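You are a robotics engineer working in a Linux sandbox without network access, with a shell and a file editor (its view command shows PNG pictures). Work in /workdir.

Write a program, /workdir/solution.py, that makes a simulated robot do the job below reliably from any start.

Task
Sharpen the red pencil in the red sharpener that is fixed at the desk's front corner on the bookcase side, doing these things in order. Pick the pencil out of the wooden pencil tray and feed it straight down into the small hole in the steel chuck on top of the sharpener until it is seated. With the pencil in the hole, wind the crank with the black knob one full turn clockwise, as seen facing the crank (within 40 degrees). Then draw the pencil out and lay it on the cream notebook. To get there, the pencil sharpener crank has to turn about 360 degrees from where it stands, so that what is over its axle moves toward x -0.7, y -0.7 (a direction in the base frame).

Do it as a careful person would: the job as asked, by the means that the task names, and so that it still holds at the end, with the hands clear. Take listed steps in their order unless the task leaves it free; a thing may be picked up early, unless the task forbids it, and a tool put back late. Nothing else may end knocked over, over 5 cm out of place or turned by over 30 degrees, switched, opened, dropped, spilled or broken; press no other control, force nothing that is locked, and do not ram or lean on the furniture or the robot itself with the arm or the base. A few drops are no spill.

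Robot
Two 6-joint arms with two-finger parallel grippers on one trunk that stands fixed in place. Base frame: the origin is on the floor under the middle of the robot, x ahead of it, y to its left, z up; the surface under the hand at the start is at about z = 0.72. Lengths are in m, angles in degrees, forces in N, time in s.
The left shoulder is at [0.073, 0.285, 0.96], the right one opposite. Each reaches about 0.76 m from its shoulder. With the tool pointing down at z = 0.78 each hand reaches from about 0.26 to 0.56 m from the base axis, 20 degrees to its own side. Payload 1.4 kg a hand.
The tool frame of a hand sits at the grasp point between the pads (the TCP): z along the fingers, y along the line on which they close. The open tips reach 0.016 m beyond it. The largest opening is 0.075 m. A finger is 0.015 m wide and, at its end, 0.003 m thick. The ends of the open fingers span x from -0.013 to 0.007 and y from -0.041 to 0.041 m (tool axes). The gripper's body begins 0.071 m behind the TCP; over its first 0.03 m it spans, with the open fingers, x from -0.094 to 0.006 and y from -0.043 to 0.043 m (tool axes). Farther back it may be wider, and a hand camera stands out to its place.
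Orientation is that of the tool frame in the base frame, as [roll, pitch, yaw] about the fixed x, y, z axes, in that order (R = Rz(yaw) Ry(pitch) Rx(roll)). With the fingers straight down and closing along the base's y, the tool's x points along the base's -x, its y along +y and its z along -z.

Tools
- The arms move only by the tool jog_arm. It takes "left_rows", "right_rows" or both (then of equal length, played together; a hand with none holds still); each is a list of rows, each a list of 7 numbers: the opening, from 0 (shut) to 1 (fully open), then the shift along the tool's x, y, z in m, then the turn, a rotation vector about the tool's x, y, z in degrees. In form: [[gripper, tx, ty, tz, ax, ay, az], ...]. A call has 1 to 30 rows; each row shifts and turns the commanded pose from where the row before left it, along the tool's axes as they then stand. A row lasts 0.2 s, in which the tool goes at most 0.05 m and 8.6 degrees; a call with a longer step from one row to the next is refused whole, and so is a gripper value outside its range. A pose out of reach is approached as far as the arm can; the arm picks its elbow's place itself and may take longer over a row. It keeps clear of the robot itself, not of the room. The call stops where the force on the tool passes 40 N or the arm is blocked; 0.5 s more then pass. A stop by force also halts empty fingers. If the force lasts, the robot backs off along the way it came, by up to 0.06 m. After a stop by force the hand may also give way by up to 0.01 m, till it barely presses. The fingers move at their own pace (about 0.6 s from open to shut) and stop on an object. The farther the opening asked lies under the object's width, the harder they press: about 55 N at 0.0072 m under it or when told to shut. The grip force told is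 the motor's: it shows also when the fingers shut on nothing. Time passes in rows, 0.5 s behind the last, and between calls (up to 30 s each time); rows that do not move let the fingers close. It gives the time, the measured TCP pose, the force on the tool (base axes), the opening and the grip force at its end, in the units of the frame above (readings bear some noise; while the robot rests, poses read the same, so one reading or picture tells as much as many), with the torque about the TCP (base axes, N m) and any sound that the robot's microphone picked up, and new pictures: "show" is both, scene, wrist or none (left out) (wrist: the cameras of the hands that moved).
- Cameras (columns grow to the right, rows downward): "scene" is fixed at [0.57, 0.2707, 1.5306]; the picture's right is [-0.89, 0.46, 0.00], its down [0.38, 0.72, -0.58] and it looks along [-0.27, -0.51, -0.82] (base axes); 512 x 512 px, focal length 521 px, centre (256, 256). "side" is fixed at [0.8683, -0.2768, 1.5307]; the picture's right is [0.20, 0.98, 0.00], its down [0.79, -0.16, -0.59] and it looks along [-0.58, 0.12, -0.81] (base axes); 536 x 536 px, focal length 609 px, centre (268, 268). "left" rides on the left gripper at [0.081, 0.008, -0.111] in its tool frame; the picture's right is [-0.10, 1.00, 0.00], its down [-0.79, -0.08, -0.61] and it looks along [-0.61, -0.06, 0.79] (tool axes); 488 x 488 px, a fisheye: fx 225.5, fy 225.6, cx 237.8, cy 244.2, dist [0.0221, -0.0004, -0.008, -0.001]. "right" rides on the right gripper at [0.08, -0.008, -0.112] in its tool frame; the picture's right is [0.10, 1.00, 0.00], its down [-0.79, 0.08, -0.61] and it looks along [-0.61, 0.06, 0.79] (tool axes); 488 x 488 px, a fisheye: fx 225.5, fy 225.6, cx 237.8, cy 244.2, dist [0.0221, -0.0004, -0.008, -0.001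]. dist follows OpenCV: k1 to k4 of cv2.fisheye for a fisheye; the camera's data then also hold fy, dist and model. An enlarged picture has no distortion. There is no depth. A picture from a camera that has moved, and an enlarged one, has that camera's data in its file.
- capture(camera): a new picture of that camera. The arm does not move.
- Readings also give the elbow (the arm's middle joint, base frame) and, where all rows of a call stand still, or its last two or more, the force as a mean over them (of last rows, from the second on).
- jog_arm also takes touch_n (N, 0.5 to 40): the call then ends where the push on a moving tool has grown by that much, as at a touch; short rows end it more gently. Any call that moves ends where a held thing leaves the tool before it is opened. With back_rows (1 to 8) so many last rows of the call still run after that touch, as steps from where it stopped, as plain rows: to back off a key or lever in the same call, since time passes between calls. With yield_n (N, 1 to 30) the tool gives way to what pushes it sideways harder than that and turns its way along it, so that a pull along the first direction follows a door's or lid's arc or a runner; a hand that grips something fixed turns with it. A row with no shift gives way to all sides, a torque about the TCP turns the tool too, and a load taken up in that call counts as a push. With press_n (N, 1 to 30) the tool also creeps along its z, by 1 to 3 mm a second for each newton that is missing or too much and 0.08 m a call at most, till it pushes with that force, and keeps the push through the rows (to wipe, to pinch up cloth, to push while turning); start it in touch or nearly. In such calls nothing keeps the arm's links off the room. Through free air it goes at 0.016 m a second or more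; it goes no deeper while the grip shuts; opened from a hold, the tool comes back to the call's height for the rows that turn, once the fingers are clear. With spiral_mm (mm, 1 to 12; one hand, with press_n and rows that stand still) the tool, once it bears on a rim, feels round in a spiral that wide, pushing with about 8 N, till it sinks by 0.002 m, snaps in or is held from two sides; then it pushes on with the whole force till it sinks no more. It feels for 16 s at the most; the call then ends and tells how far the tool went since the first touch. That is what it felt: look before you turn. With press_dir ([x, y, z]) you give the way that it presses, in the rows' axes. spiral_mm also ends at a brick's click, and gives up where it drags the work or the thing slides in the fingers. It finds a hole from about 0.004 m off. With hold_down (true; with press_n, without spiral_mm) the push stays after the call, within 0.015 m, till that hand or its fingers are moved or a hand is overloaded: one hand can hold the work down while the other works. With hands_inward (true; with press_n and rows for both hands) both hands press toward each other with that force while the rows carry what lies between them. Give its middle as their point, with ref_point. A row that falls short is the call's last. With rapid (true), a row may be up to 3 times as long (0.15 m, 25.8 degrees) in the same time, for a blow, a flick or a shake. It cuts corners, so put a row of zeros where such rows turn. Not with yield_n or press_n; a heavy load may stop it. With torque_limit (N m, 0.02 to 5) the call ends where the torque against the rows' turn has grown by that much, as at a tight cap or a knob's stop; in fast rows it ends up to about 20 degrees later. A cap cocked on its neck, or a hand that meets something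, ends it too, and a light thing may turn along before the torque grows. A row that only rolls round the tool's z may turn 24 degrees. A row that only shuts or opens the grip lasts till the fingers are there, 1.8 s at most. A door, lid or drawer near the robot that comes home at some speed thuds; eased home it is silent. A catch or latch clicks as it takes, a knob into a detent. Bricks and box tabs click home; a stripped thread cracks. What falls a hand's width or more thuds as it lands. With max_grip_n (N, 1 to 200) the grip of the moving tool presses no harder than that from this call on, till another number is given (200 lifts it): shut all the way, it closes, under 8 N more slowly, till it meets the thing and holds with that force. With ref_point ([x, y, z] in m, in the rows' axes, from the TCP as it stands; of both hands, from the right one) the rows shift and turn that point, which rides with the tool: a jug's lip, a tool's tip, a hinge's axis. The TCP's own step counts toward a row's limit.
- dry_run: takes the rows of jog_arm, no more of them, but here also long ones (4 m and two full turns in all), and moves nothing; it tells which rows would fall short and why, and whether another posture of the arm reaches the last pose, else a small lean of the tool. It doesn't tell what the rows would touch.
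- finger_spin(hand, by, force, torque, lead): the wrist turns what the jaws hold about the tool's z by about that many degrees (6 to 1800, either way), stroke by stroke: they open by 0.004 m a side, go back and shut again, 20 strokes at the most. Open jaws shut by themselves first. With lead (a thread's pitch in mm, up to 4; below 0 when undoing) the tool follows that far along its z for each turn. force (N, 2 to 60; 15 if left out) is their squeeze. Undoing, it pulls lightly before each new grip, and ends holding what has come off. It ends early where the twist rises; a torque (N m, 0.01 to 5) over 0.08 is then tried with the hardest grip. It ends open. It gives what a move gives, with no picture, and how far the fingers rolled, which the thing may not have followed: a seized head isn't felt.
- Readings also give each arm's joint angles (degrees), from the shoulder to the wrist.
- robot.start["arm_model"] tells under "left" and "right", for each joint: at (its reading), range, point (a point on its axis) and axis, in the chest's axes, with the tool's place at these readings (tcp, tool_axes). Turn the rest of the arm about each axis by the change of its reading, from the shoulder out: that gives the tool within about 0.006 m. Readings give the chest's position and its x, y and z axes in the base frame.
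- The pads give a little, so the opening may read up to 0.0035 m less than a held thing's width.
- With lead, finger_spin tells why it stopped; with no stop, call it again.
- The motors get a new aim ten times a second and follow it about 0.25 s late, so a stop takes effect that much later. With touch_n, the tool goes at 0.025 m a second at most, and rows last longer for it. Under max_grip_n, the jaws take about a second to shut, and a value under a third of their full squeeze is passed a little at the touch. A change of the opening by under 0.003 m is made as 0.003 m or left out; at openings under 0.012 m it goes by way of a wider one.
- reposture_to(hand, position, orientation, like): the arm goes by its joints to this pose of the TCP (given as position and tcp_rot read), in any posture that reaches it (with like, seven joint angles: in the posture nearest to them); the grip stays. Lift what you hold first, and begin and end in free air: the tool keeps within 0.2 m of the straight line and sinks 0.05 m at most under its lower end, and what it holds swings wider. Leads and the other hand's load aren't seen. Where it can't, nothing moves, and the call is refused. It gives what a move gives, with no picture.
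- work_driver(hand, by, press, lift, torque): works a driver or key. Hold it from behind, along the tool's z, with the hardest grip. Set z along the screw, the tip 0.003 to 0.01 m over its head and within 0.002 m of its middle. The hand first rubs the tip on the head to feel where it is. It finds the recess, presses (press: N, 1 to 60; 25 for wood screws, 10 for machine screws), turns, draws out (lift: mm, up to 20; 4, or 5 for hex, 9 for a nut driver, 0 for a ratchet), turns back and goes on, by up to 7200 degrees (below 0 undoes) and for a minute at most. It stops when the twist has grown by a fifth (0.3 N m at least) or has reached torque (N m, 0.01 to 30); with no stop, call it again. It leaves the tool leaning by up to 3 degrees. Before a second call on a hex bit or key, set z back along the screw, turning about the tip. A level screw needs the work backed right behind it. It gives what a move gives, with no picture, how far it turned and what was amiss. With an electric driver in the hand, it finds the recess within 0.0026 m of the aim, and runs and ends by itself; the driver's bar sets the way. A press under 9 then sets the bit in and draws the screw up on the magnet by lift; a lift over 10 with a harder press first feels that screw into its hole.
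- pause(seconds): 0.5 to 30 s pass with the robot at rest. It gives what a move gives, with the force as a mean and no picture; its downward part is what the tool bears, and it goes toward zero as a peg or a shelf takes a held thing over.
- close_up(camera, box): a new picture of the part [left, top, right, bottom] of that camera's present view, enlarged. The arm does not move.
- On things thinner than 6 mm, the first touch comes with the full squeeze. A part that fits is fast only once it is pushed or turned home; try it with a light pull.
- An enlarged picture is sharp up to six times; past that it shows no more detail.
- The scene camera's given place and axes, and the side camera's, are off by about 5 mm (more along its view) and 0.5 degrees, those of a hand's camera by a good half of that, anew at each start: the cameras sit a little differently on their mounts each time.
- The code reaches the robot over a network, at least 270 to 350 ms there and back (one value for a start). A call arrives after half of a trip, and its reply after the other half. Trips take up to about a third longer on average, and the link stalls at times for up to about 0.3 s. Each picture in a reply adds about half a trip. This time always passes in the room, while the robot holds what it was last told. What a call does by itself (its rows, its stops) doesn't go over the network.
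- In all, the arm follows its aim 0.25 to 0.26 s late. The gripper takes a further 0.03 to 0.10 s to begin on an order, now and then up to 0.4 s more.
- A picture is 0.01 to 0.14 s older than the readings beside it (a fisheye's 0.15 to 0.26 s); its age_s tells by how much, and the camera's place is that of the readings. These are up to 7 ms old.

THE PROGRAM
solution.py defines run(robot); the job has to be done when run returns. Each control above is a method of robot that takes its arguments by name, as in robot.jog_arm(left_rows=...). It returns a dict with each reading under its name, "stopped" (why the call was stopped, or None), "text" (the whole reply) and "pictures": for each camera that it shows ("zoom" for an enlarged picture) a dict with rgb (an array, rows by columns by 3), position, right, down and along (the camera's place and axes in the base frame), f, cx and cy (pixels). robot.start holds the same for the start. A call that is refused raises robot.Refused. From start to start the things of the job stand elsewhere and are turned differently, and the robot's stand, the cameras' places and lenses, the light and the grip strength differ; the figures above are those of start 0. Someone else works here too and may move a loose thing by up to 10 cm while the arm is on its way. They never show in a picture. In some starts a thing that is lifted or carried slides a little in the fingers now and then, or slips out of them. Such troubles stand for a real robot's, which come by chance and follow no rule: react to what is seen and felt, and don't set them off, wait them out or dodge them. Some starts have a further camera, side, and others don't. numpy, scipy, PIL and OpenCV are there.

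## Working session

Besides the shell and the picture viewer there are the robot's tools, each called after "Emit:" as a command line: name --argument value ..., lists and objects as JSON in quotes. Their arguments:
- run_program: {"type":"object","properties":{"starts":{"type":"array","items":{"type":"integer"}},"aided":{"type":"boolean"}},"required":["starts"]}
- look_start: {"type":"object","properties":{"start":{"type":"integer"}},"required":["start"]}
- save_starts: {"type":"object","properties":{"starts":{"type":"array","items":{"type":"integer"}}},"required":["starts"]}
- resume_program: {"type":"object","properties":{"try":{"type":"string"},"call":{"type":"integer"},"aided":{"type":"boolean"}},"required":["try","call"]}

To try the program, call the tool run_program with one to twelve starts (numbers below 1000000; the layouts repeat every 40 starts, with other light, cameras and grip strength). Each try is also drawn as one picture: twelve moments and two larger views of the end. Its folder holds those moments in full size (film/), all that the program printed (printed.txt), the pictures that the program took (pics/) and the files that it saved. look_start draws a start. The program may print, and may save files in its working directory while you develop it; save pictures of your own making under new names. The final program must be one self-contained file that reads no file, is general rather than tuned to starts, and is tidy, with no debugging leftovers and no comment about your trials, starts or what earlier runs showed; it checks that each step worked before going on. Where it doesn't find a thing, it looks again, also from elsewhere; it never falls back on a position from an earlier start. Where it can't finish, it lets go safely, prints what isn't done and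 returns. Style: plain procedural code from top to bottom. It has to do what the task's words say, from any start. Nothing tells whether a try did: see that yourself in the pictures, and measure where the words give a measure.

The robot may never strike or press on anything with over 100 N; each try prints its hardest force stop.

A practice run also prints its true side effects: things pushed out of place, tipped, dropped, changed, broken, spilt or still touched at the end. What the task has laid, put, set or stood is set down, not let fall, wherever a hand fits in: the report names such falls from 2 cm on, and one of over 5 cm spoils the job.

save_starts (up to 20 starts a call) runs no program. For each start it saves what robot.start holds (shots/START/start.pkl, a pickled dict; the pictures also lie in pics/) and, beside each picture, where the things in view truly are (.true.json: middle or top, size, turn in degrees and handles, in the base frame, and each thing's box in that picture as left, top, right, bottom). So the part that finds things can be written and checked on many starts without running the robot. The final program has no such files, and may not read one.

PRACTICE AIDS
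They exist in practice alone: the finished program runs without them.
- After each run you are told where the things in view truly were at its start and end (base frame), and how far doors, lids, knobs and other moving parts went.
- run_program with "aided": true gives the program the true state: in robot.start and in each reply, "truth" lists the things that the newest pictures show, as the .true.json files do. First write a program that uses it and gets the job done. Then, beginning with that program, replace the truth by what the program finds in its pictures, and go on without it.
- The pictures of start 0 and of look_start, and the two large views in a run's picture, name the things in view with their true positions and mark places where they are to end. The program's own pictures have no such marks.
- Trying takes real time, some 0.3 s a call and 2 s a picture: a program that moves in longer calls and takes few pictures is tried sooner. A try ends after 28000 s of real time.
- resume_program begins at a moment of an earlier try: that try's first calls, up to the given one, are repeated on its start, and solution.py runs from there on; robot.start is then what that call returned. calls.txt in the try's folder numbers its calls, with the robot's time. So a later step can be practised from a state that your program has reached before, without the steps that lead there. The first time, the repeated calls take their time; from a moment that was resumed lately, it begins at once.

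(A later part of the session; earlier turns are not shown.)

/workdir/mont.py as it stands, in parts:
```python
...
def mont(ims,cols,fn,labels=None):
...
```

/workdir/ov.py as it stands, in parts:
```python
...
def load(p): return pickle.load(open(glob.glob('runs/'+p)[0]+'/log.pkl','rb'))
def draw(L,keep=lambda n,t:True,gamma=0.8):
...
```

View /workdir/v/a.png

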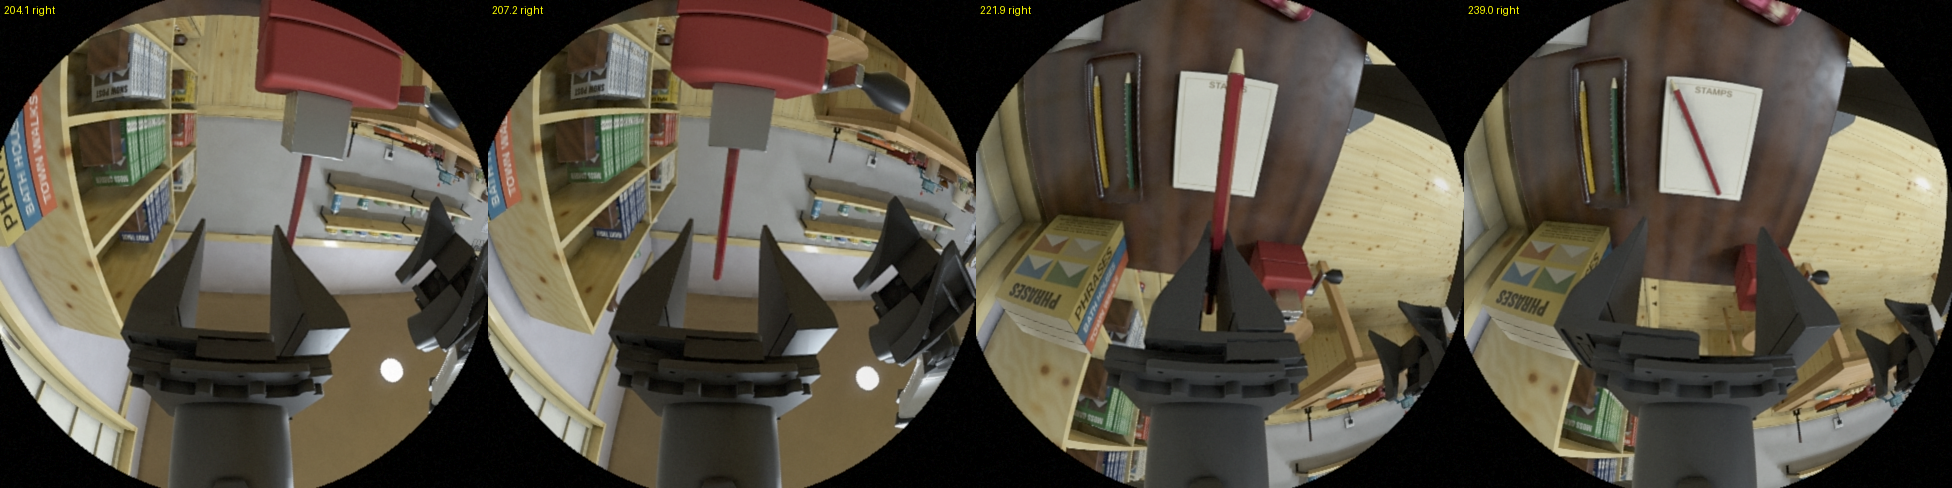

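```bash
cd /workdir && awk '$1>58 && $1<100' runs/018_start12/printed.txt | grep  "move left\|aim_p\|press\|grip\|trace_shaft right" | sed 's/  */ /g; s/ q \[[^]]*\]//' | cut -c1-170 | head -60; python3 - <<'EOF'
import ov,mont,numpy as np,cv2
L=ov.load('018_start12')
v=ov.draw(L,lambda n,t:(90<t<101 or 199<t<208) and n=='trace_shaft')
im=[a for a,b in v][-4:]
from PIL import Image
im.append(np.array(Image.open('runs/018_start12/film/06_103s.png').convert('RGB').resize((488,488))))
mont.mont(im,5,'v/a.png',[b for a,b in v][-4:]+['film'])
EOF
```

```text
 58.4 move left [0.5205,0.0526,1.0044] err [-0.8 1.5 -1.3] 0.6deg n 1 F [5.1, -3.1, 0.7] w 0.0058 
 58.4 trace_shaft right [[0.5112,0.06,0.9232],[0.5113,0.0591,0.9731]] score 0.98 | 
 58.4 aim_pencil None held ([0.512,0.0657,0.8955] [-0.0014,0.0212,-0.9998]) in tool ([0.098,0.002,0.0464] [0.8509,0.008,0.5252]) | 
 64.8 move left [0.523,0.0406,0.9848] err [-0.6 -0.3 -0.7] 0.5deg n 5 F [0.1, 0.8, -0.8] w 0.0058 miss(A,F,U) [ 0.8 1. 34.4]
 64.8 trace_shaft right [[0.5177,0.0531,0.8994],[0.5183,0.0529,0.9644]] score 0.98 | 
 64.8 aim_pencil None held ([0.5133,0.0504,0.8775] [-0.0105,0.003,-0.9999]) in tool ([0.0975,0.0019,0.045] [0.853,0.0051,0.5218]) | 
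 68.2 move left [0.5213,0.039,0.9737] err [ 0.7 0.9 -0.2] 0.2deg n 2 F [-2.8, 1.6, -0.7] w 0.0058 miss(A,F,U) [-1.4 -0.2 24.8]
 68.2 trace_shaft right [[0.52,0.0541,0.8878],[0.5196,0.0542,0.9558]] score 0.97 | 
 68.2 aim_pencil None held ([0.5135,0.0501,0.8673] [0.005,-0.0034,-1.]) in tool ([0.0974,0.0017,0.0442] [0.8497,0.0045,0.5273]) | 
 70.7 move left [0.5201,0.0395,0.9705] err [0.5 0.5 0.3] 0.0deg n 1 F [3.2, -1.6, 2.4] w 0.0058 miss(A,F,U) [-0.7 0.4 22.6]
 71.7 move left [0.5201,0.0395,0.9678] err [-1. -0.1 -1. ] 0.2deg n 1 F [2.7, 0.0, 2.0] w 0.0058 miss(A,F,U) [ 0.8 1.2 18.7]
 72.6 move left [0.5203,0.0394,0.9638] err [-0.2 -0.6 2.7] 0.2deg n 1 F [-1.5, 1.0, 2.7] w 0.0058 miss(A,F,U) [ 0.4 -0.3 18.3]
 73.6 move left [0.5199,0.0396,0.9635] err [-0.4 -0.7 -0.3] 0.0deg n 1 F [0.8, 0.2, 2.1] w 0.0058 miss(A,F,U) [ 0.7 0.2 15. ]
 73.6 trace_shaft right [[0.5177,0.0531,0.8765],[0.5174,0.0534,0.9465]] score 0.97 | 
 73.6 aim_pencil None held ([0.5104,0.0503,0.8577] [0.0024,-0.0049,-1.]) in tool ([0.0977,0.0019,0.0424] [0.8521,0.001,0.5233]) | 
 76.0 move left [0.5199,0.0396,0.9602] err [ 0.3 -0.4 0.7] 0.1deg n 1 F [0.3, -0.4, 2.2] w 0.0058 miss(A,F,U) [ 0. -0.1 13.4]
 76.0 trace_shaft right [[0.5184,0.0533,0.8737],[0.5181,0.0535,0.9457]] score 0.97 | 
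 76.0 aim_pencil None held ([0.5108,0.0508,0.8555] [0.0035,-0.0053,-1.]) in tool ([0.0977,0.0018,0.0422] [0.8505,0.0004,0.5259]) | 
 78.4 move left [0.5201,0.0399,0.9579] err [-0.3 0. -0.5] 0.1deg n 1 F [-0.2, -0.4, 1.6] w 0.0058 miss(A,F,U) [ 0.4 0.8 10. ]
 78.4 trace_shaft right [[0.518,0.0532,0.8698],[0.5179,0.0537,0.9418]] score 0.97 | 
 78.4 aim_pencil None held ([0.5105,0.0513,0.8519] [0.0028,-0.0039,-1.]) in tool ([0.0977,0.0019,0.0425] [0.8507,0.0028,0.5257]) | 
 80.8 move left [0.5201,0.0404,0.9544] err [-0.7 0.2 0. ] 0.0deg n 1 F [0.5, 0.6, 2.1] w 0.0058 miss(A,F,U) [0.4 1. 6.9]
 80.8 trace_shaft right [[0.517,0.0539,0.8671],[0.517,0.054,0.9391]] score 0.97 | 
 80.8 aim_pencil None held ([0.5094,0.0529,0.8496] [0.0004,-0.0018,-1.]) in tool ([0.0976,0.0019,0.0414] [0.8517,0.0017,0.524]) | 
 83.2 move left [0.5208,0.0404,0.9514] err [ 0.2 -0.8 0.2] 0.1deg n 1 F [1.3, -0.1, 2.8] w 0.0058 miss(A,F,U) [ 0.3 -0.5 4.7]
 83.2 trace_shaft right [[0.5184,0.0525,0.8642],[0.5184,0.0527,0.9372]] score 0.97 | 
 83.2 aim_pencil None held ([0.5113,0.0517,0.8463] [0.0015,-0.0025,-1.]) in tool ([0.098,0.002,0.0415] [0.8534,0.0014,0.5213]) | 
 85.5 move left [0.5206,0.0404,0.9486] err [0.1 0.3 0.3] 0.1deg n 1 F [-1.7, 0.7, 1.9] w 0.0058 miss(A,F,U) [-0.2 0.8 1.6]
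 86.5 move left [0.5208,0.0403,0.9459] err [ 1.1 0. -1.2] 0.1deg n 1 F [0.2, 0.3, 1.8] w 0.0058 miss(A,F,U) [-0.8 -0.5 -2.6]
 87.5 move left [0.5206,0.0404,0.9417] err [-0.7 0.1 -0.3] 0.2deg n 1 F [0.5, -0.6, 0.5] w 0.0058 miss(A,F,U) [ 0.6 1.4 -5.9]
 88.5 move left [0.521,0.0402,0.9384] err [ 0.3 -0.4 0. ] 0.1deg n 1 F [-0.3, -1.1, 1.3] w 0.0058 miss(A,F,U) [-0. -0.3 -8.9]
 89.5 move left [0.5208,0.0403,0.9354] err [0.1 0.1 0.1] 0.0deg n 1 F [-0.2, 0.1, 2.0] w 0.0058 miss(A,F,U) [ -0.2 0.4 -11.8]
 90.5 move left [0.5208,0.0403,0.9325] err [-0.3 0.1 0.8] 0.0deg n 1 F [0.7, 0.5, 2.5] w 0.0058 miss(A,F,U) [ 0.1 0.7 -14. ]
 91.5 move left [0.5208,0.0403,0.9303] err [-0.1 -1.3 0. ] 0.1deg n 1 F [1.1, -0.1, 2.3] w 0.0058 miss(A,F,U) [ 0.9 -0.6 -17. ]
 92.5 move left [0.5206,0.0403,0.9273] err [0.5 0.2 0.1] 0.1deg n 1 F [0.4, -0.8, 1.9] w 0.0058 miss(A,F,U) [ -0.4 0.4 -19.9]
 93.5 move left [0.5208,0.0403,0.9244] err [0.1 0.2 0.7] 0.1deg n 1 F [-0.4, -1.2, 2.0] w 0.0058 miss(A,F,U) [ -0.3 0.3 -22.2]
 97.3 press left (5 3) {} tcp [0.5233,0.0388,0.9017] tip [0.5313,0.0307,0.8894] F [-2.6, 1.5, 5.3] held ([0.5157,0.0498,0.7961] [0.0206,-0.0138,-0.9997])
 98.5 grip left 0.5 0.0377 0.1 [0.6, 0.1, 1.9]
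```

View /workdir/v/a.png

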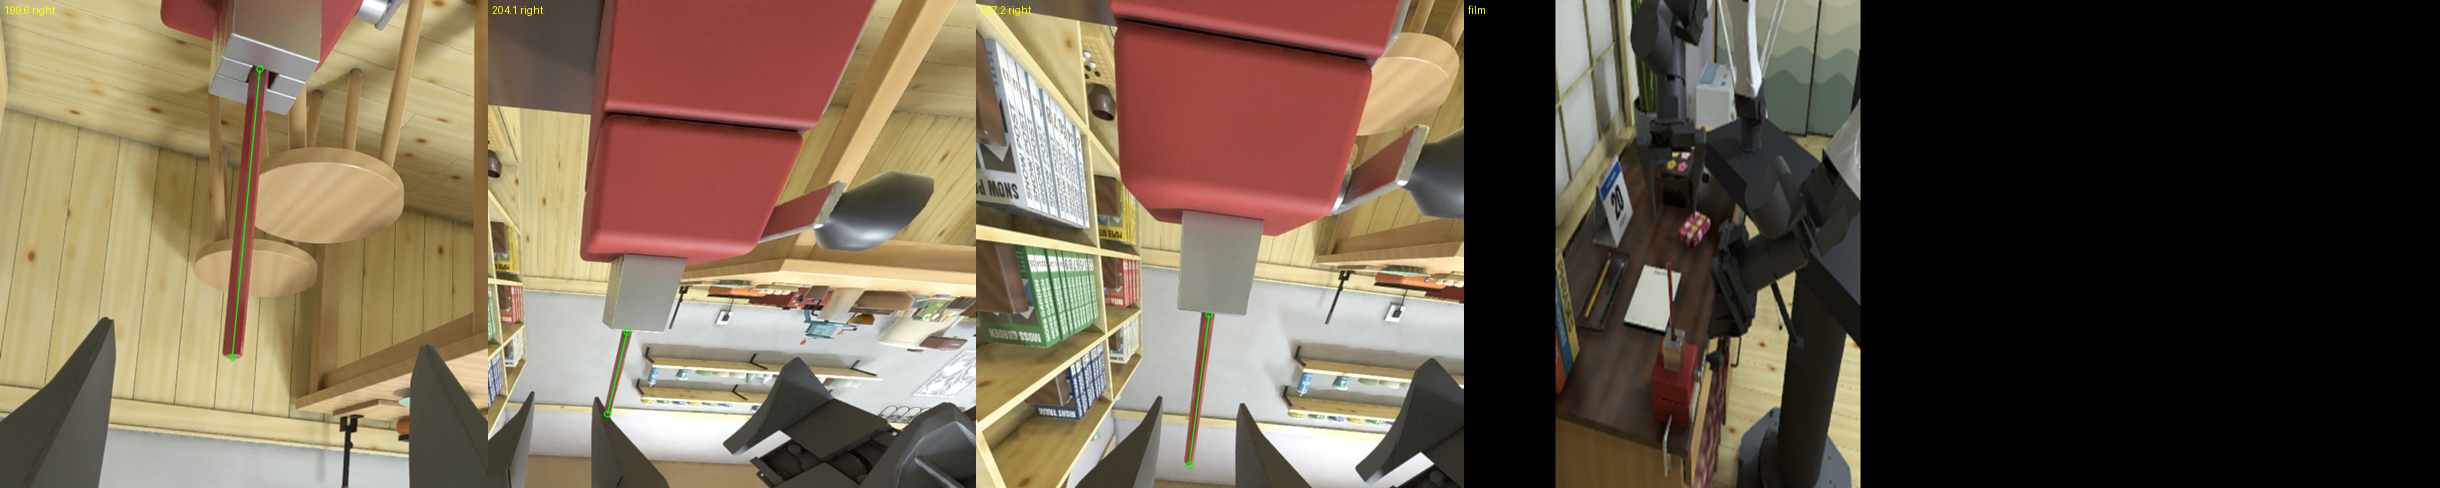

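```bash
cd /workdir && python3 - <<'EOF'
import glob,re,numpy as np
for d in sorted(glob.glob('runs/01[278]_start*')):
    L=open(d+'/printed.txt').read().split('\n');out=[]
    mode=None
    for l in L:
        if '> draw_out' in l: mode='D'
        if '> hand_over' in l: mode='H'
        if 'cross_sightings' in l and mode:
            v=[np.array(eval(x)) for x in re.findall(r'\[[^]]*\]',l)]
            out.append('%s len %.1f z %.3f dir %s'%(mode,1000*np.linalg.norm(v[0]-v[1]),v[0][2],v[2].round(3)));mode=None
    print(d[5:],' | '.join(out))
EOF
```

```text
012_start0 H len 153.9 z 0.932 dir [-0.714 -0.7   -0.014] | D len 120.7 z 0.838 dir [ 0.024 -0.072 -0.997]
012_start2 H len 153.4 z 0.922 dir [-0.717 -0.697 -0.011] | D len 124.2 z 0.863 dir [-0.044 -0.034 -0.998]
012_start3 H len 155.4 z 0.928 dir [-0.709 -0.705 -0.014] | D len 120.4 z 0.842 dir [ 0.038 -0.057 -0.998]
012_start4 H len 150.0 z 0.925 dir [-0.713 -0.701  0.001] | D len 122.7 z 0.849 dir [ 0.076 -0.05  -0.996]
017_start10 H len 148.3 z 0.929 dir [-0.729 -0.684 -0.027] | D len 124.6 z 0.837 dir [-0.03  -0.003 -1.   ]
017_start5 H len 149.8 z 0.920 dir [-0.704 -0.71  -0.002] | D len 96.6 z 0.861 dir [-0.008  0.006 -1.   ]
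017_start6 H len 148.5 z 0.917 dir [-0.718 -0.696 -0.017] | D len 119.7 z 0.858 dir [ 0.091  0.105 -0.99 ]
017_start7 H len 149.9 z 0.925 dir [-0.73  -0.684 -0.012] | D len 119.3 z 0.845 dir [-0.083 -0.049 -0.995]
017_start8 H len 150.1 z 0.924 dir [-0.72  -0.693 -0.043] | D len 121.7 z 0.823 dir [ 0.082 -0.011 -0.997]
017_start9 H len 157.2 z 0.928 dir [-0.721 -0.692 -0.012] | D len 121.9 z 0.833 dir [-0.01  -0.021 -1.   ]
018_start11 H len 145.0 z 0.919 dir [-0.712 -0.702 -0.005] | D len 123.0 z 0.850 dir [-0.022  0.037 -0.999]
018_start12 H len 146.1 z 0.921 dir [-0.71  -0.698  0.09 ] | D len 125.8 z 0.861 dir [-0.002  0.02  -1.   ]
018_start13 H len 147.7 z 0.915 dir [-0.68  -0.728  0.088] | D len 115.6 z 0.866 dir [ 0.174  0.034 -0.984]
018_start14 H len 144.1 z 0.920 dir [-0.702 -0.712 -0.019] | D len 115.0 z 0.842 dir [ 0.     0.014 -1.   ]
018_start15 H len 148.7 z 0.920 dir [-0.707 -0.707  0.011] | D len 119.0 z 0.870 dir [ 0.018  0.002 -1.   ]
018_start16 H len 146.8 z 0.915 dir [-0.71  -0.704 -0.011] | D len 121.0 z 0.848 dir [-0.028  0.018 -1.   ]
018_start17 
018_start18 H len 148.1 z 0.911 dir [-0.723 -0.691  0.009] | D len 122.6 z 0.859 dir [ 0.062  0.063 -0.996]
```

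```bash
cd /workdir && ls && cat build.sh && cat p1_head.py p2_find.py
```

```text
__pycache__
build.sh
dv.py
e1.py
e2.py
e3.py
e4.py
ehead.py
final.py
geo.py
kin.py
lib0.py
lib1.py
mont.py
old
ov.py
p1_head.py
p2_find.py
p3_move.py
p4_steps.py
p9_dev.py
pics
runs
shots
show.py
sm.py
solution.py
start0
summ.py
t1.py
t10.py
t11.py
t2.py
t3.py
t4.py
t5.py
t6.py
t7.py
t8.py
t9.py
v
x_crank.py
x_slip.py
#!/bin/bash
cd /workdir; cat p1_head.py p2_find.py p3_move.py p4_steps.py > final.py
if [ "$1" = final ]; then cp final.py solution.py; else cat final.py p9_dev.py > solution.py; fi
python3 -m py_compile solution.py && wc -l final.py
"""Sharpen the red pencil and lay it on the notebook.

The right hand picks the pencil up and passes it to the left, which feeds it into the chuck
and winds the crank. The right hand then draws the pencil out and lays it on the notebook.
Lengths are in metres and angles in degrees.
"""
import itertools

import cv2
import numpy as np
from scipy import ndimage
from scipy.optimize import least_squares
from scipy.spatial.transform import Rotation

# Directions. The task names the way in which the top of the crank moves; the desk's front
# edge runs that way, and the crank's axle points square to it, out of the desk.
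UP = np.array([0.0, 0.0, 1.0])
ALONG = np.array([-1.0, -1.0, 0.0]) / np.sqrt(2)
FRONT = np.cross(ALONG, UP)
TOOL_X, TOOL_Y, TOOL_Z = np.eye(3)

# Sizes of the things.
DESK_Z = 0.72
DESK_MIDDLE, DESK_REACH = np.array([0.48, -0.18, DESK_Z]), 0.35
LYING_Z = DESK_Z + 0.0075
PENCIL_LENGTH, CONE_LENGTH = 0.157, 0.014
BOOK_LENGTH, BOOK_WIDTH, BOOK_Z = 0.15, 0.11, DESK_Z + 0.012
CHUCK_Z, HOLE_DEPTH = DESK_Z + 0.122, 0.04
AXLE_Z, CRANK_RADIUS = DESK_Z + 0.066, 0.035
KNOB_OUT, KNOB_RADIUS = 0.082, 0.0125

# How far from its point the pencil is held: for picking up, for feeding and for drawing out.
PICK_HOLD, FEED_HOLD, DRAW_HOLD = 0.048, 0.118, 0.1

# Places in the robot's reach: where the hands meet, and where the right one looks round from.
MEETING = np.array([0.42, -0.14, 0.92])
LOOKOUTS = np.array([[0.38, -0.36, 1.0], [0.38, -0.14, 1.02], [0.26, -0.42, 1.0]])

# Points of a hand, in its tool frame.
FINGERTIP = np.array([0.005, 0.0, 0.016])
LENS = np.array([0.08, 0.0, -0.111])

# An open finger's outline as its hand's camera sees it: outward from the middle, and back
# from the fingertip.
FINGER_OUTLINE = 0.001 * np.array([[39.3, 40], [38, 25], [37.2, 12], [37.2, 3], [39.5, 1],
                                   [42, 2], [48, 10], [55, 18], [64, 25.5]])


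# ------------------------------------------------------------------------------ geometry

def unit(vector):
    return vector / np.linalg.norm(vector, axis=-1, keepdims=True)


def flat(vector):
    return vector * [1.0, 1.0, 0.0]


def turn(axis, angle):
    return cv2.Rodrigues(np.asarray(axis, float) * np.radians(angle))[0]


def frame(x, z):
    """Tool orientation with the fingers along z and the camera's side toward x."""
    x = unit(x - z * (x @ z))
    return np.column_stack([x, np.cross(z, x), z])


def facing(side, pitch):
    """Tool orientation that comes in from a level direction, pointing down by pitch."""
    return frame(-UP, -side * np.cos(np.radians(pitch)) - UP * np.sin(np.radians(pitch)))


def angle_between(a, b):
    return np.degrees(np.arccos(np.clip(unit(a) @ unit(b), -1.0, 1.0)))


# ------------------------------------------------------------------------------- cameras

def camera_of(picture):
    return dict(picture, axes=np.column_stack([picture[k] for k in ("right", "down", "along")]))


def lens_factor(camera, angle):
    return 1 + sum(k * angle ** (2 * i + 2) for i, k in enumerate(camera["dist"]))


def to_pixels(camera, points):
    x, y, z = np.moveaxis((points - camera["position"]) @ camera["axes"], -1, 0)
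    if camera.get("model") == "fisheye":
        radius = np.hypot(x, y) + 1e-9
        angle = np.minimum(np.arctan2(radius, z), 1.4)
        scale = angle * lens_factor(camera, angle) / radius
    else:
        scale = 1 / np.maximum(z, 1e-6)
    return np.stack([camera["cx"] + camera["f"] * x * scale,
                     camera["cy"] + camera.get("fy", camera["f"]) * y * scale], axis=-1)


def fisheye_rays(camera, pixels):
    x = (pixels[..., 0] - camera["cx"]) / camera["f"]
    y = (pixels[..., 1] - camera["cy"]) / camera["fy"]
    radius = angle = np.hypot(x, y) + 1e-9
    for _ in range(6):
        angle = radius / lens_factor(camera, angle)
    scale = np.sin(angle) / radius
    return np.stack([x * scale, y * scale, np.cos(angle)], axis=-1) @ camera["axes"].T


def orientation_error(camera):
    """The turn that takes a hand camera from its reading to where it truly looks.

    Most straight edges in the room are upright or run along or square to the desk.
    """
    grey = cv2.cvtColor(camera["rgb"], cv2.COLOR_RGB2GRAY)
    found = cv2.createLineSegmentDetector().detect((255 * (grey / 255) ** 0.7).astype(np.uint8))[0]
    if found is None:
        return np.eye(3)
    ends = found.reshape(-1, 2, 2).astype(float)
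    lengths = np.linalg.norm(ends[:, 0] - ends[:, 1], axis=1)
    x, y = ((ends.mean(axis=1) - [camera["cx"], camera["cy"]]) / camera["f"]).T
    on_gripper = (y > -0.2) & (np.abs(x) < np.minimum(0.66, 0.48 + 0.8 * y))
    keep = (lengths > 10) & (np.hypot(x, y) < 1.08) & ~on_gripper
    rays, lengths = fisheye_rays(camera, ends[keep]), lengths[keep]
    normals = unit(np.cross(rays[:, 0], rays[:, 1]))
    room = np.array([ALONG, FRONT, UP])

    guesses = np.radians(list(itertools.product(np.arange(-9, 9.1, 1.5), repeat=3)))
    misfits = np.abs(room @ Rotation.from_rotvec(guesses).as_matrix() @ normals.T).min(axis=1)
    support = np.exp(-(misfits / np.radians(1.5)) ** 2) @ lengths
    support *= np.exp(-(guesses ** 2).sum(axis=1) / np.radians(25) ** 2)
    error = cv2.Rodrigues(guesses[support.argmax()])[0]
    for width in np.radians([2, 1.5, 1.2, 1, 1, 0.8, 0.8, 0.8]):
        turned = normals @ error.T
        nearest = room[np.abs(turned @ room.T).argmin(axis=1)]
        misfit, slope = (turned * nearest).sum(axis=1), np.cross(turned, nearest)
        weighted = slope.T * lengths / (1 + (misfit / width) ** 2) ** 2
        error = cv2.Rodrigues(-np.linalg.solve(weighted @ slope + np.eye(3), weighted @ misfit))[0] @ error
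    return error


def log_colours(camera, points):
    """Logarithms of red, green and blue where the camera sees a 2-d array of points."""
    pixels = to_pixels(camera, points).astype(np.float32)
    picture = cv2.GaussianBlur(camera["rgb"].astype(np.float32), (0, 0), 0.6)
    return np.log(cv2.remap(picture, pixels, None, cv2.INTER_LINEAR) + 12)


def mount_error(camera, tcp, tool):
    """How far a hand camera sits from its given place, in tool axes, judged by the open fingers."""
    lens = tool.T @ (camera["position"] - tcp)
    down = unit(np.cross(FINGERTIP - lens, [0.0, 1.0, 0.0]))
    outline = np.linspace(FINGER_OUTLINE[:-1], FINGER_OUTLINE[1:], 7)[1:-1]
    outward = unit(np.diff(FINGER_OUTLINE, axis=0))[:, ::-1] * [1, -1]
    planes = np.array([[[0, sign, 0], down] for sign in (-1, 1)])
    error = np.zeros(3)
    for reach, step in ((0.007, 0.001), (0.0015, 0.00025)):
        guesses = error + list(itertools.product(steps(reach, step), repeat=3))
        warmth = []
        for gap in (0.001, -0.001):
            points = (FINGERTIP + (outline + gap * outward)[:, None] @ planes).reshape(-1, 3)
            warmth.append(log_colours(camera, tcp + (points - guesses[:, None]) @ tool.T) @ [2, 0, -1])
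        contrast = (warmth[0] - warmth[1]).reshape(len(guesses), len(outline), -1).mean(axis=1)
        scores = np.arcsinh(contrast / 0.05).mean(axis=1) - 2000 * (guesses ** 2).sum(axis=1)
        error = guesses[scores.argmax()]
    return error


def grid(origin, across, down, xs, ys):
    """Points of a plane: columns run along across, rows along down."""
    return origin + xs[None, :, None] * across + ys[:, None, None] * down


def steps(reach, step):
    count = int(round(reach / step))
    return np.arange(-count, count + 1) * step


def redness(colours):
    return colours[..., 0] - 2 * colours[..., 1] + colours[..., 2]


def box_mean(image, step, size, offset=(0.0, 0.0)):
    """For each pixel, the mean over a box of that size which lies that far from it."""
    blurred = cv2.blur(image, tuple(2 * int(side / step / 2) + 1 for side in size))
    shift = np.float32([[1, 0, -offset[0] / step], [0, 1, -offset[1] / step]])
    return cv2.warpAffine(blurred, shift, image.shape[::-1], borderMode=cv2.BORDER_REPLICATE)


def best_match(camera, origin, across, down, reach, step, angles, rate):
    """Lay the picture on a plane and find where, and turned how, rate(colours) is highest.

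    Returns the score, the place and the direction of the matched image's rows.
    """
    offsets = steps(reach, step)
    image = log_colours(camera, grid(origin, across, down, offsets, offsets))
    middle, best = len(offsets) // 2, (-np.inf, origin, across)
    for angle in angles:
        spin = cv2.getRotationMatrix2D((middle, middle), float(angle), 1.0)
        scores = rate(cv2.warpAffine(image, spin, image.shape[:2], borderMode=cv2.BORDER_REPLICATE))
        row, column = np.unravel_index(scores.argmax(), scores.shape)
        if scores[row, column] > best[0]:
            spin = turn(np.cross(across, down), angle)
            place = origin + spin @ (offsets[column] * across + offsets[row] * down)
            best = (scores[row, column], place, spin @ across)
    return best


# ------------------------------------------------------------------------ finding things

def find_hole(camera, guess, reach):
    """The middle of the dark square in the chuck's top, or None."""
    step = 0.0003

    def rate(colours):
        light = colours.mean(axis=2)
        tint = np.abs(redness(colours)) + np.abs(colours[..., 0] - colours[..., 2])
        rims = [box_mean(light, step, size, offset) for side in (-0.009, 0.009)
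                for size, offset in (((0.007, 0.012), (side, 0)), ((0.012, 0.007), (0, side)))]
        rim = (np.min(rims, axis=0) + np.mean(rims, axis=0)) / 2
        return rim - box_mean(light, step, (0.01, 0.01)) - 0.5 * box_mean(tint, step, (0.03, 0.03))

    score, place, _ = best_match(camera, guess, ALONG, FRONT, reach + 0.02, step, [0], rate)
    return place if score > 0.25 else None


def find_sharpener(camera):
    """The hole of the sharpener: a red block with the steel chuck on top. Or None."""
    step = 0.004
    offsets = steps(DESK_REACH, step)
    points = grid(DESK_MIDDLE + UP * 0.055, ALONG, FRONT, offsets, offsets)
    red = np.clip(redness(log_colours(camera, points)), 0.4, 1.1) - 0.4
    scores = box_mean(red, step, (0.075, 0.075)) - box_mean(red, step, (0.2, 0.2))
    peaks = (scores == ndimage.maximum_filter(scores, 25)) & (scores > 0.1)
    for place in points[peaks][np.argsort(-scores[peaks])]:
        hole = find_hole(camera, flat(place) + UP * CHUCK_Z, 0.04)
        if hole is not None:
            return hole
    return None


def find_book(camera, guess, reach):
    """The notebook's middle and the direction of its long side, or None."""
    step = 0.003

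    def rate(colours):
        light, contrasts = colours[..., 2], []
        on_pencil = cv2.dilate(redness(colours), np.ones((3, 3))) > 0.5
        light = np.where(on_pencil, ndimage.grey_closing(light, 9), light)
        for side in (-1, 1):
            for size, half in (((0.009, 0.8 * BOOK_WIDTH), np.array([BOOK_LENGTH / 2, 0])),
                               ((0.8 * BOOK_LENGTH, 0.009), np.array([0, BOOK_WIDTH / 2]))):
                inner, outer = (box_mean(light, step, size, side * (half + gap * unit(half)))
                                for gap in (-0.007, 0.009))
                contrasts.append(inner - outer)
        size = (0.85 * BOOK_LENGTH, 0.85 * BOOK_WIDTH)
        spread = np.sqrt(np.abs(box_mean(light ** 2, step, size) - box_mean(light, step, size) ** 2))
        return np.tanh(np.array(contrasts) / 0.6).mean(axis=0) - spread

    score, place, direction = best_match(camera, flat(guess) + UP * BOOK_Z, ALONG, FRONT,
                                         reach + 0.1, step, range(0, 180, 4), rate)
    return (place, direction) if score > 0.55 else None


def find_red_bar(camera, guess, across, down, reach, angles, length):
    """A point on the pencil's red shaft, as it appears in a plane, and its direction. Or None."""
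    step = 0.0015 if reach > 0.15 else 0.001

    def rate(colours):
        red = redness(colours)
        flanks = [box_mean(red, step, (0.008, 0.003), (0, side))
                  for side in (-0.022, -0.0075, 0.0075, 0.022)]
        ridge = box_mean(red, step, (0.008, 0.005)) - np.max(flanks, axis=0)
        return box_mean(np.tanh(np.maximum(ridge, 0) / 0.4), step, (length, 0))

    score, place, direction = best_match(camera, guess, across, down, reach + length / 2, step,
                                         angles, rate)
    return (place, direction) if score > 0.35 else None


def trace_shaft(camera, place, direction, normal):
    """Follow the red shaft in the plane with this normal: its front and rear end, or None."""
    step = 0.0005
    xs, ys = steps(PENCIL_LENGTH, step), steps(0.02, step)
    for _ in range(3):
        sideways = np.cross(normal, direction)
        points = grid(place, direction, sideways, xs, ys)
        red, green, blue = np.exp(log_colours(camera, points)).transpose(2, 0, 1)
        crimson = cv2.blur(np.maximum(red - green - 1.5 * np.maximum(green - blue, 0), 0), (5, 1))
        raised = cv2.morphologyEx(crimson, cv2.MORPH_TOPHAT, np.ones((29, 1), np.uint8))
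        raised[np.abs(ys) > 0.006] = 0
        level = max(np.median(raised.max(axis=0)[np.abs(xs) < 0.025]), 10)
        inside = np.clip(5 * raised / level - 1.3, 0, 1)
        inside = cv2.morphologyEx(inside, cv2.MORPH_CLOSE, np.ones((11, 1), np.uint8))  # over glare
        widths = inside.sum(axis=0) * step
        runs, _ = ndimage.label(ndimage.binary_closing(widths > 0.0025, np.ones(35)))
        run = runs == 1 + np.bincount(runs, minlength=2)[1:].argmax()
        if run.sum() * step < 0.03:
            return None
        middles = ys @ inside[:, run] / (inside[:, run].sum(axis=0) + 1e-9)
        line = np.polyfit(xs[run], middles, 1, w=np.minimum(widths[run], 0.007) ** 3)
        ends = np.array([place + x * direction + np.polyval(line, x) * sideways for x in xs[run][[-1, 0]]])
        place, direction = ends.mean(axis=0), unit(ends[0] - ends[1])
    return ends


def cone_contrast(camera, end, outward):
    """How much the stretch beyond an end of the lying shaft stands out as bare wood."""
    points = grid(end + 0.004 * outward, outward, np.cross(UP, outward),
                  steps(0.004, 0.001), np.array([-0.007, 0.0, 0.007]))
    one_side, middle, other_side = log_colours(camera, points)
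    contrast = middle - (one_side + other_side) / 2
    return np.maximum(contrast[:, 1], 2 * (contrast[:, 1] - contrast[:, 2])).mean()


def find_knob(camera, axle):
    """The middle of the black knob, as it appears in the crank's plane, or None."""
    offsets = steps(CRANK_RADIUS + 0.025, 0.001)
    places = grid(axle, ALONG, UP, offsets, offsets).reshape(-1, 1, 3)
    circle = KNOB_RADIUS * np.array([turn(FRONT, angle) @ UP for angle in range(0, 360, 15)])
    rings = np.array([log_colours(camera, places + share * circle) for share in (0.3, 0.6, 0.85, 1.2)])
    not_black = 2 * rings.max(axis=3) - rings.min(axis=3)
    disc = not_black[:3].mean(axis=(0, 2))
    scores = np.tanh((not_black[3] - not_black[2]) / 0.4).mean(axis=1) - (disc - disc.min())
    return places[scores.argmax(), 0] if scores.max() > 0.4 else None
```

```bash
cd /workdir && cat p3_move.py
```

```text
# -------------------------------------------------------------------------------- moving

def pose(rig, side):
    """Where a hand is and how it is truly turned."""
    read = Rotation.from_euler("xyz", rig[side + "_tcp_rot"], degrees=True).as_matrix()
    return np.array(rig[side + "_position"]), rig["error"][side] @ read


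def reaches(rig, side, position, tool):
    """Whether the arm gets to this pose with some room left in every joint."""
    model, moving = rig["arm_model"][side], [0, 1, 3, 4, 5, 6]
    chest, chest_axes = np.array(rig["chest position"]), np.array(rig["chest axes"]).T
    wanted = rig["error"][side].T @ tool
    low, high = (np.array(model["range"])[moving] + [4, -4]).T
    low[2] = max(low[2], 32)  # a nearly straight elbow tracks badly

    def misfit(angles):
        place, axes = np.array(model["tcp"]), np.array(model["tool_axes"]).T
        for joint, angle in zip(moving[::-1], angles[::-1]):
            spin, point = turn(model["axis"][joint], angle - model["at"][joint]), model["point"][joint]
            place, axes = point + spin @ (place - point), spin @ axes
        return np.r_[chest + chest_axes @ place - position, 0.2 * (chest_axes @ axes - wanted).ravel()]

    start = np.clip(np.array(rig[side + "_joint angles"])[moving], low, high)
    return np.abs(least_squares(misfit, start, bounds=(low, high), max_nfev=40).fun).max() < 0.001


def holds(rig, side):
    return rig["opening"][side] == 0 and 0.003 < rig[side + "_gripper_width"] < 0.0105


def follow(rig, side, poses, **options):
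    """Take a hand through these poses, the first of which is where it stands."""
    rows = []
    for (start, tool), (end, next_tool) in zip(poses, poses[1:]):
        shift = tool.T @ rig["error"][side] @ (end - start)
        spin = Rotation.from_matrix(tool.T @ next_tool).as_rotvec(degrees=True)
        rows.append([rig["opening"][side]] + shift.tolist() + spin.tolist())
    for first in range(0, len(rows), 30):
        rig.update(rig["robot"].jog_arm(**{side + "_rows": rows[first:first + 30]}, **options))
        if rig["holder"] == side and not holds(rig, side):
            rig["holder"] = None
            raise RuntimeError(f"the pencil left the {side} hand")
        if rig["stopped"] and "press_n" not in options:
            raise RuntimeError(rig["stopped"])


def move(rig, side, position, tool, within=0.015, pace=0.03):
    """Go straight to a pose, and make up for the soft joints till the hand is within that of it."""
    shortfall = np.zeros(3)
    for correction in range(10):
        start, start_tool = pose(rig, side)
        spin = Rotation.from_matrix(start_tool.T @ tool).as_rotvec(degrees=True)
        distance, angle = np.linalg.norm(position - start), np.linalg.norm(spin)
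        if correction and distance < within and angle < 1 + 150 * within:
            return
        if np.linalg.norm(shortfall) > 0.03:
            raise RuntimeError(f"the {side} hand does not get to its place")
        shares = np.linspace(0, 1, 2 + int(max(distance / pace, angle / 7)))
        follow(rig, side, [(start + share * (position - start), start_tool @ turn(spin, share))
                           for share in shares])
        if correction:
            shortfall += position - pose(rig, side)[0]


def shift(rig, side, offset, pace=0.03):
    position, tool = pose(rig, side)
    move(rig, side, position + offset, tool, pace=pace)


def press_down(rig, side, force, seconds, **options):
    """Let a hand creep straight down till it pushes with that force."""
    position, tool = pose(rig, side)
    way = tool.T @ rig["error"][side] @ -UP
    follow(rig, side, [(position, tool)] * (1 + 5 * seconds), press_n=force, press_dir=way.tolist(), **options)


def back_off(rig, side, distance):
    shift(rig, side, -distance * pose(rig, side)[1][:, 2], pace=0.015)


def grip(rig, side, opening, **options):
    rig["opening"][side] = opening
    if rig["holder"] == side:
        rig["holder"] = None
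    follow(rig, side, [pose(rig, side)] * 2, **options)


def take_pencil(rig, side, point, direction):
    """Shut a hand on the pencil, which has its point there, and note how it sits in the hand."""
    grip(rig, side, 0, max_grip_n=200)
    if not holds(rig, side):
        raise RuntimeError(f"the {side} hand missed the pencil")
    rig["holder"] = side
    note_pencil(rig, point, direction)


def note_pencil(rig, point, direction):
    position, tool = pose(rig, rig["holder"])
    rig["held"] = (tool.T @ (point - position), tool.T @ direction)


def held_pencil(rig):
    """The held pencil's point and direction."""
    position, tool = pose(rig, rig["holder"])
    return position + tool @ rig["held"][0], tool @ rig["held"][1]


def carrying_pose(rig, point, direction, like):
    """The pose, turned about like that, which gives the held pencil this point and direction."""
    tool = Rotation.align_vectors(direction, like @ rig["held"][1])[0].as_matrix() @ like
    return point - tool @ rig["held"][0], tool


# ------------------------------------------------------------------------------- looking

def true_camera(rig, name, picture):
    camera = dict(camera_of(picture), name=name)
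    if name in rig["error"]:
        (tcp, tool), error = pose(rig, name), rig["error"][name]
        camera["position"] = tcp + error @ (camera["position"] - tcp) + tool @ rig["mount"][name]
        camera["axes"] = error @ camera["axes"]
    return camera


def look(rig, name):
    """A new picture. From a hand's camera it also tells how that hand is truly turned."""
    picture = rig["robot"].capture(camera=name)["pictures"][name]
    if name in rig["error"]:
        rig["error"][name] = orientation_error(camera_of(picture))
    return true_camera(rig, name, picture)


def enlarge(rig, camera, points):
    """A new, enlarged picture of the part of a camera's view that holds these points."""
    pixels, size = to_pixels(camera, np.array(points)), len(camera["rgb"])
    half = np.clip(np.ptp(pixels, axis=0).max() / 2 + 15, size / 12, size / 2)
    middle = np.clip((pixels.min(axis=0) + pixels.max(axis=0)) / 2, half, size - half)
    box = [int(edge) for edge in (*(middle - half), *(middle + half))]
    reply = rig["robot"].close_up(camera=camera["name"], box=box)
    return true_camera(rig, camera["name"], reply["pictures"]["zoom"])


def views(rig):
    """Pictures to search in: the fixed cameras', then the right hand's from above the desk."""
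    for name in rig["fixed"]:
        yield look(rig, name)
    for place in LOOKOUTS:
        rise(rig, "right")
        move(rig, "right", place, frame(ALONG, -UP))
        yield look(rig, "right")
        yield look(rig, "scene")


def rise(rig, side):
    """Lift a hand above the things on the desk."""
    position, _ = pose(rig, side)
    if position[2] < 0.86:
        inward = unit(flat(np.array(rig[side + "_elbow"]) - position))
        shift(rig, side, (0.88 - position[2]) * (UP + 0.3 * inward))


def spot_lying_pencil(rig, camera, guess, reach):
    """The lying pencil's point and the direction that it points in, or None."""
    bar = find_red_bar(camera, flat(guess) + UP * LYING_Z, ALONG, FRONT, reach, range(-90, 90, 2), 0.13)
    if bar is None:
        return None
    place, direction = bar
    camera = enlarge(rig, camera, [place + 0.11 * direction, place - 0.11 * direction])
    ends = trace_shaft(camera, place, direction, UP)
    if ends is None or np.linalg.norm(ends[0] - ends[1]) < 0.11:
        return None
    direction = unit(ends[0] - ends[1])
    front, rear = cone_contrast(camera, ends[0], direction), cone_contrast(camera, ends[1], -direction)
    if rear > front:
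        ends, direction = ends[::-1], -direction
    return ends[0] + CONE_LENGTH * direction, direction


def spot_held_shaft(camera, place, direction, length):
    """The front and rear end of a shaft that is in the air about there, or None."""
    sideways = unit(np.cross(camera["position"] - place, direction))
    bar = find_red_bar(camera, place, direction, sideways, 0.025, np.arange(-20, 21), length)
    return None if bar is None else trace_shaft(camera, *bar, np.cross(direction, sideways))


def cross_rays(rays):
    """The point nearest to some lines, each given by two points on it."""
    squares = [np.eye(3) - np.outer(unit(b - a), unit(b - a)) for a, b in rays]
    return np.linalg.solve(sum(squares), sum(square @ a for square, (a, _) in zip(squares, rays)))


def cross_sightings(sightings):
    """A shaft's front end, rear end and direction, from two cameras' places and the ends seen."""
    normals = [unit(np.cross(*(ends - lens))) for lens, ends in sightings]
    offsets = [normal @ lens for normal, (lens, _) in zip(normals, sightings)]
    direction = unit(np.cross(*normals))
    base = np.linalg.solve(normals + [direction], offsets + [0.0])
    direction *= np.sign(direction @ np.subtract(*sightings[0][1]))
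    marks = [cross_rays([(base, base + direction), (lens, end)]) @ direction
               for lens, ends in sightings for end in ends]
    return base + max(marks) * direction, base + min(marks) * direction, direction


def survey_shaft(rig, side, tool, stands, place, direction):
    """Measure a shaft that is in the air about there, by looking from two places of a hand."""
    sightings = []
    for position in stands:
        move(rig, side, position, tool, 0.006)
        camera = enlarge(rig, look(rig, side), [place + 0.1 * direction, place - 0.1 * direction])
        ends = spot_held_shaft(camera, place, direction, 0.08)
        if ends is None:
            raise RuntimeError(f"the {side} hand does not see the pencil")
        sightings.append((camera["position"], ends))
    front, rear, seen = cross_sightings(sightings)
    if angle_between(seen, direction) > 25 or np.linalg.norm(np.cross(place - front, seen)) > 0.045:
        raise RuntimeError(f"the {side} hand's views of the pencil do not agree")
    return front, rear, seen
```

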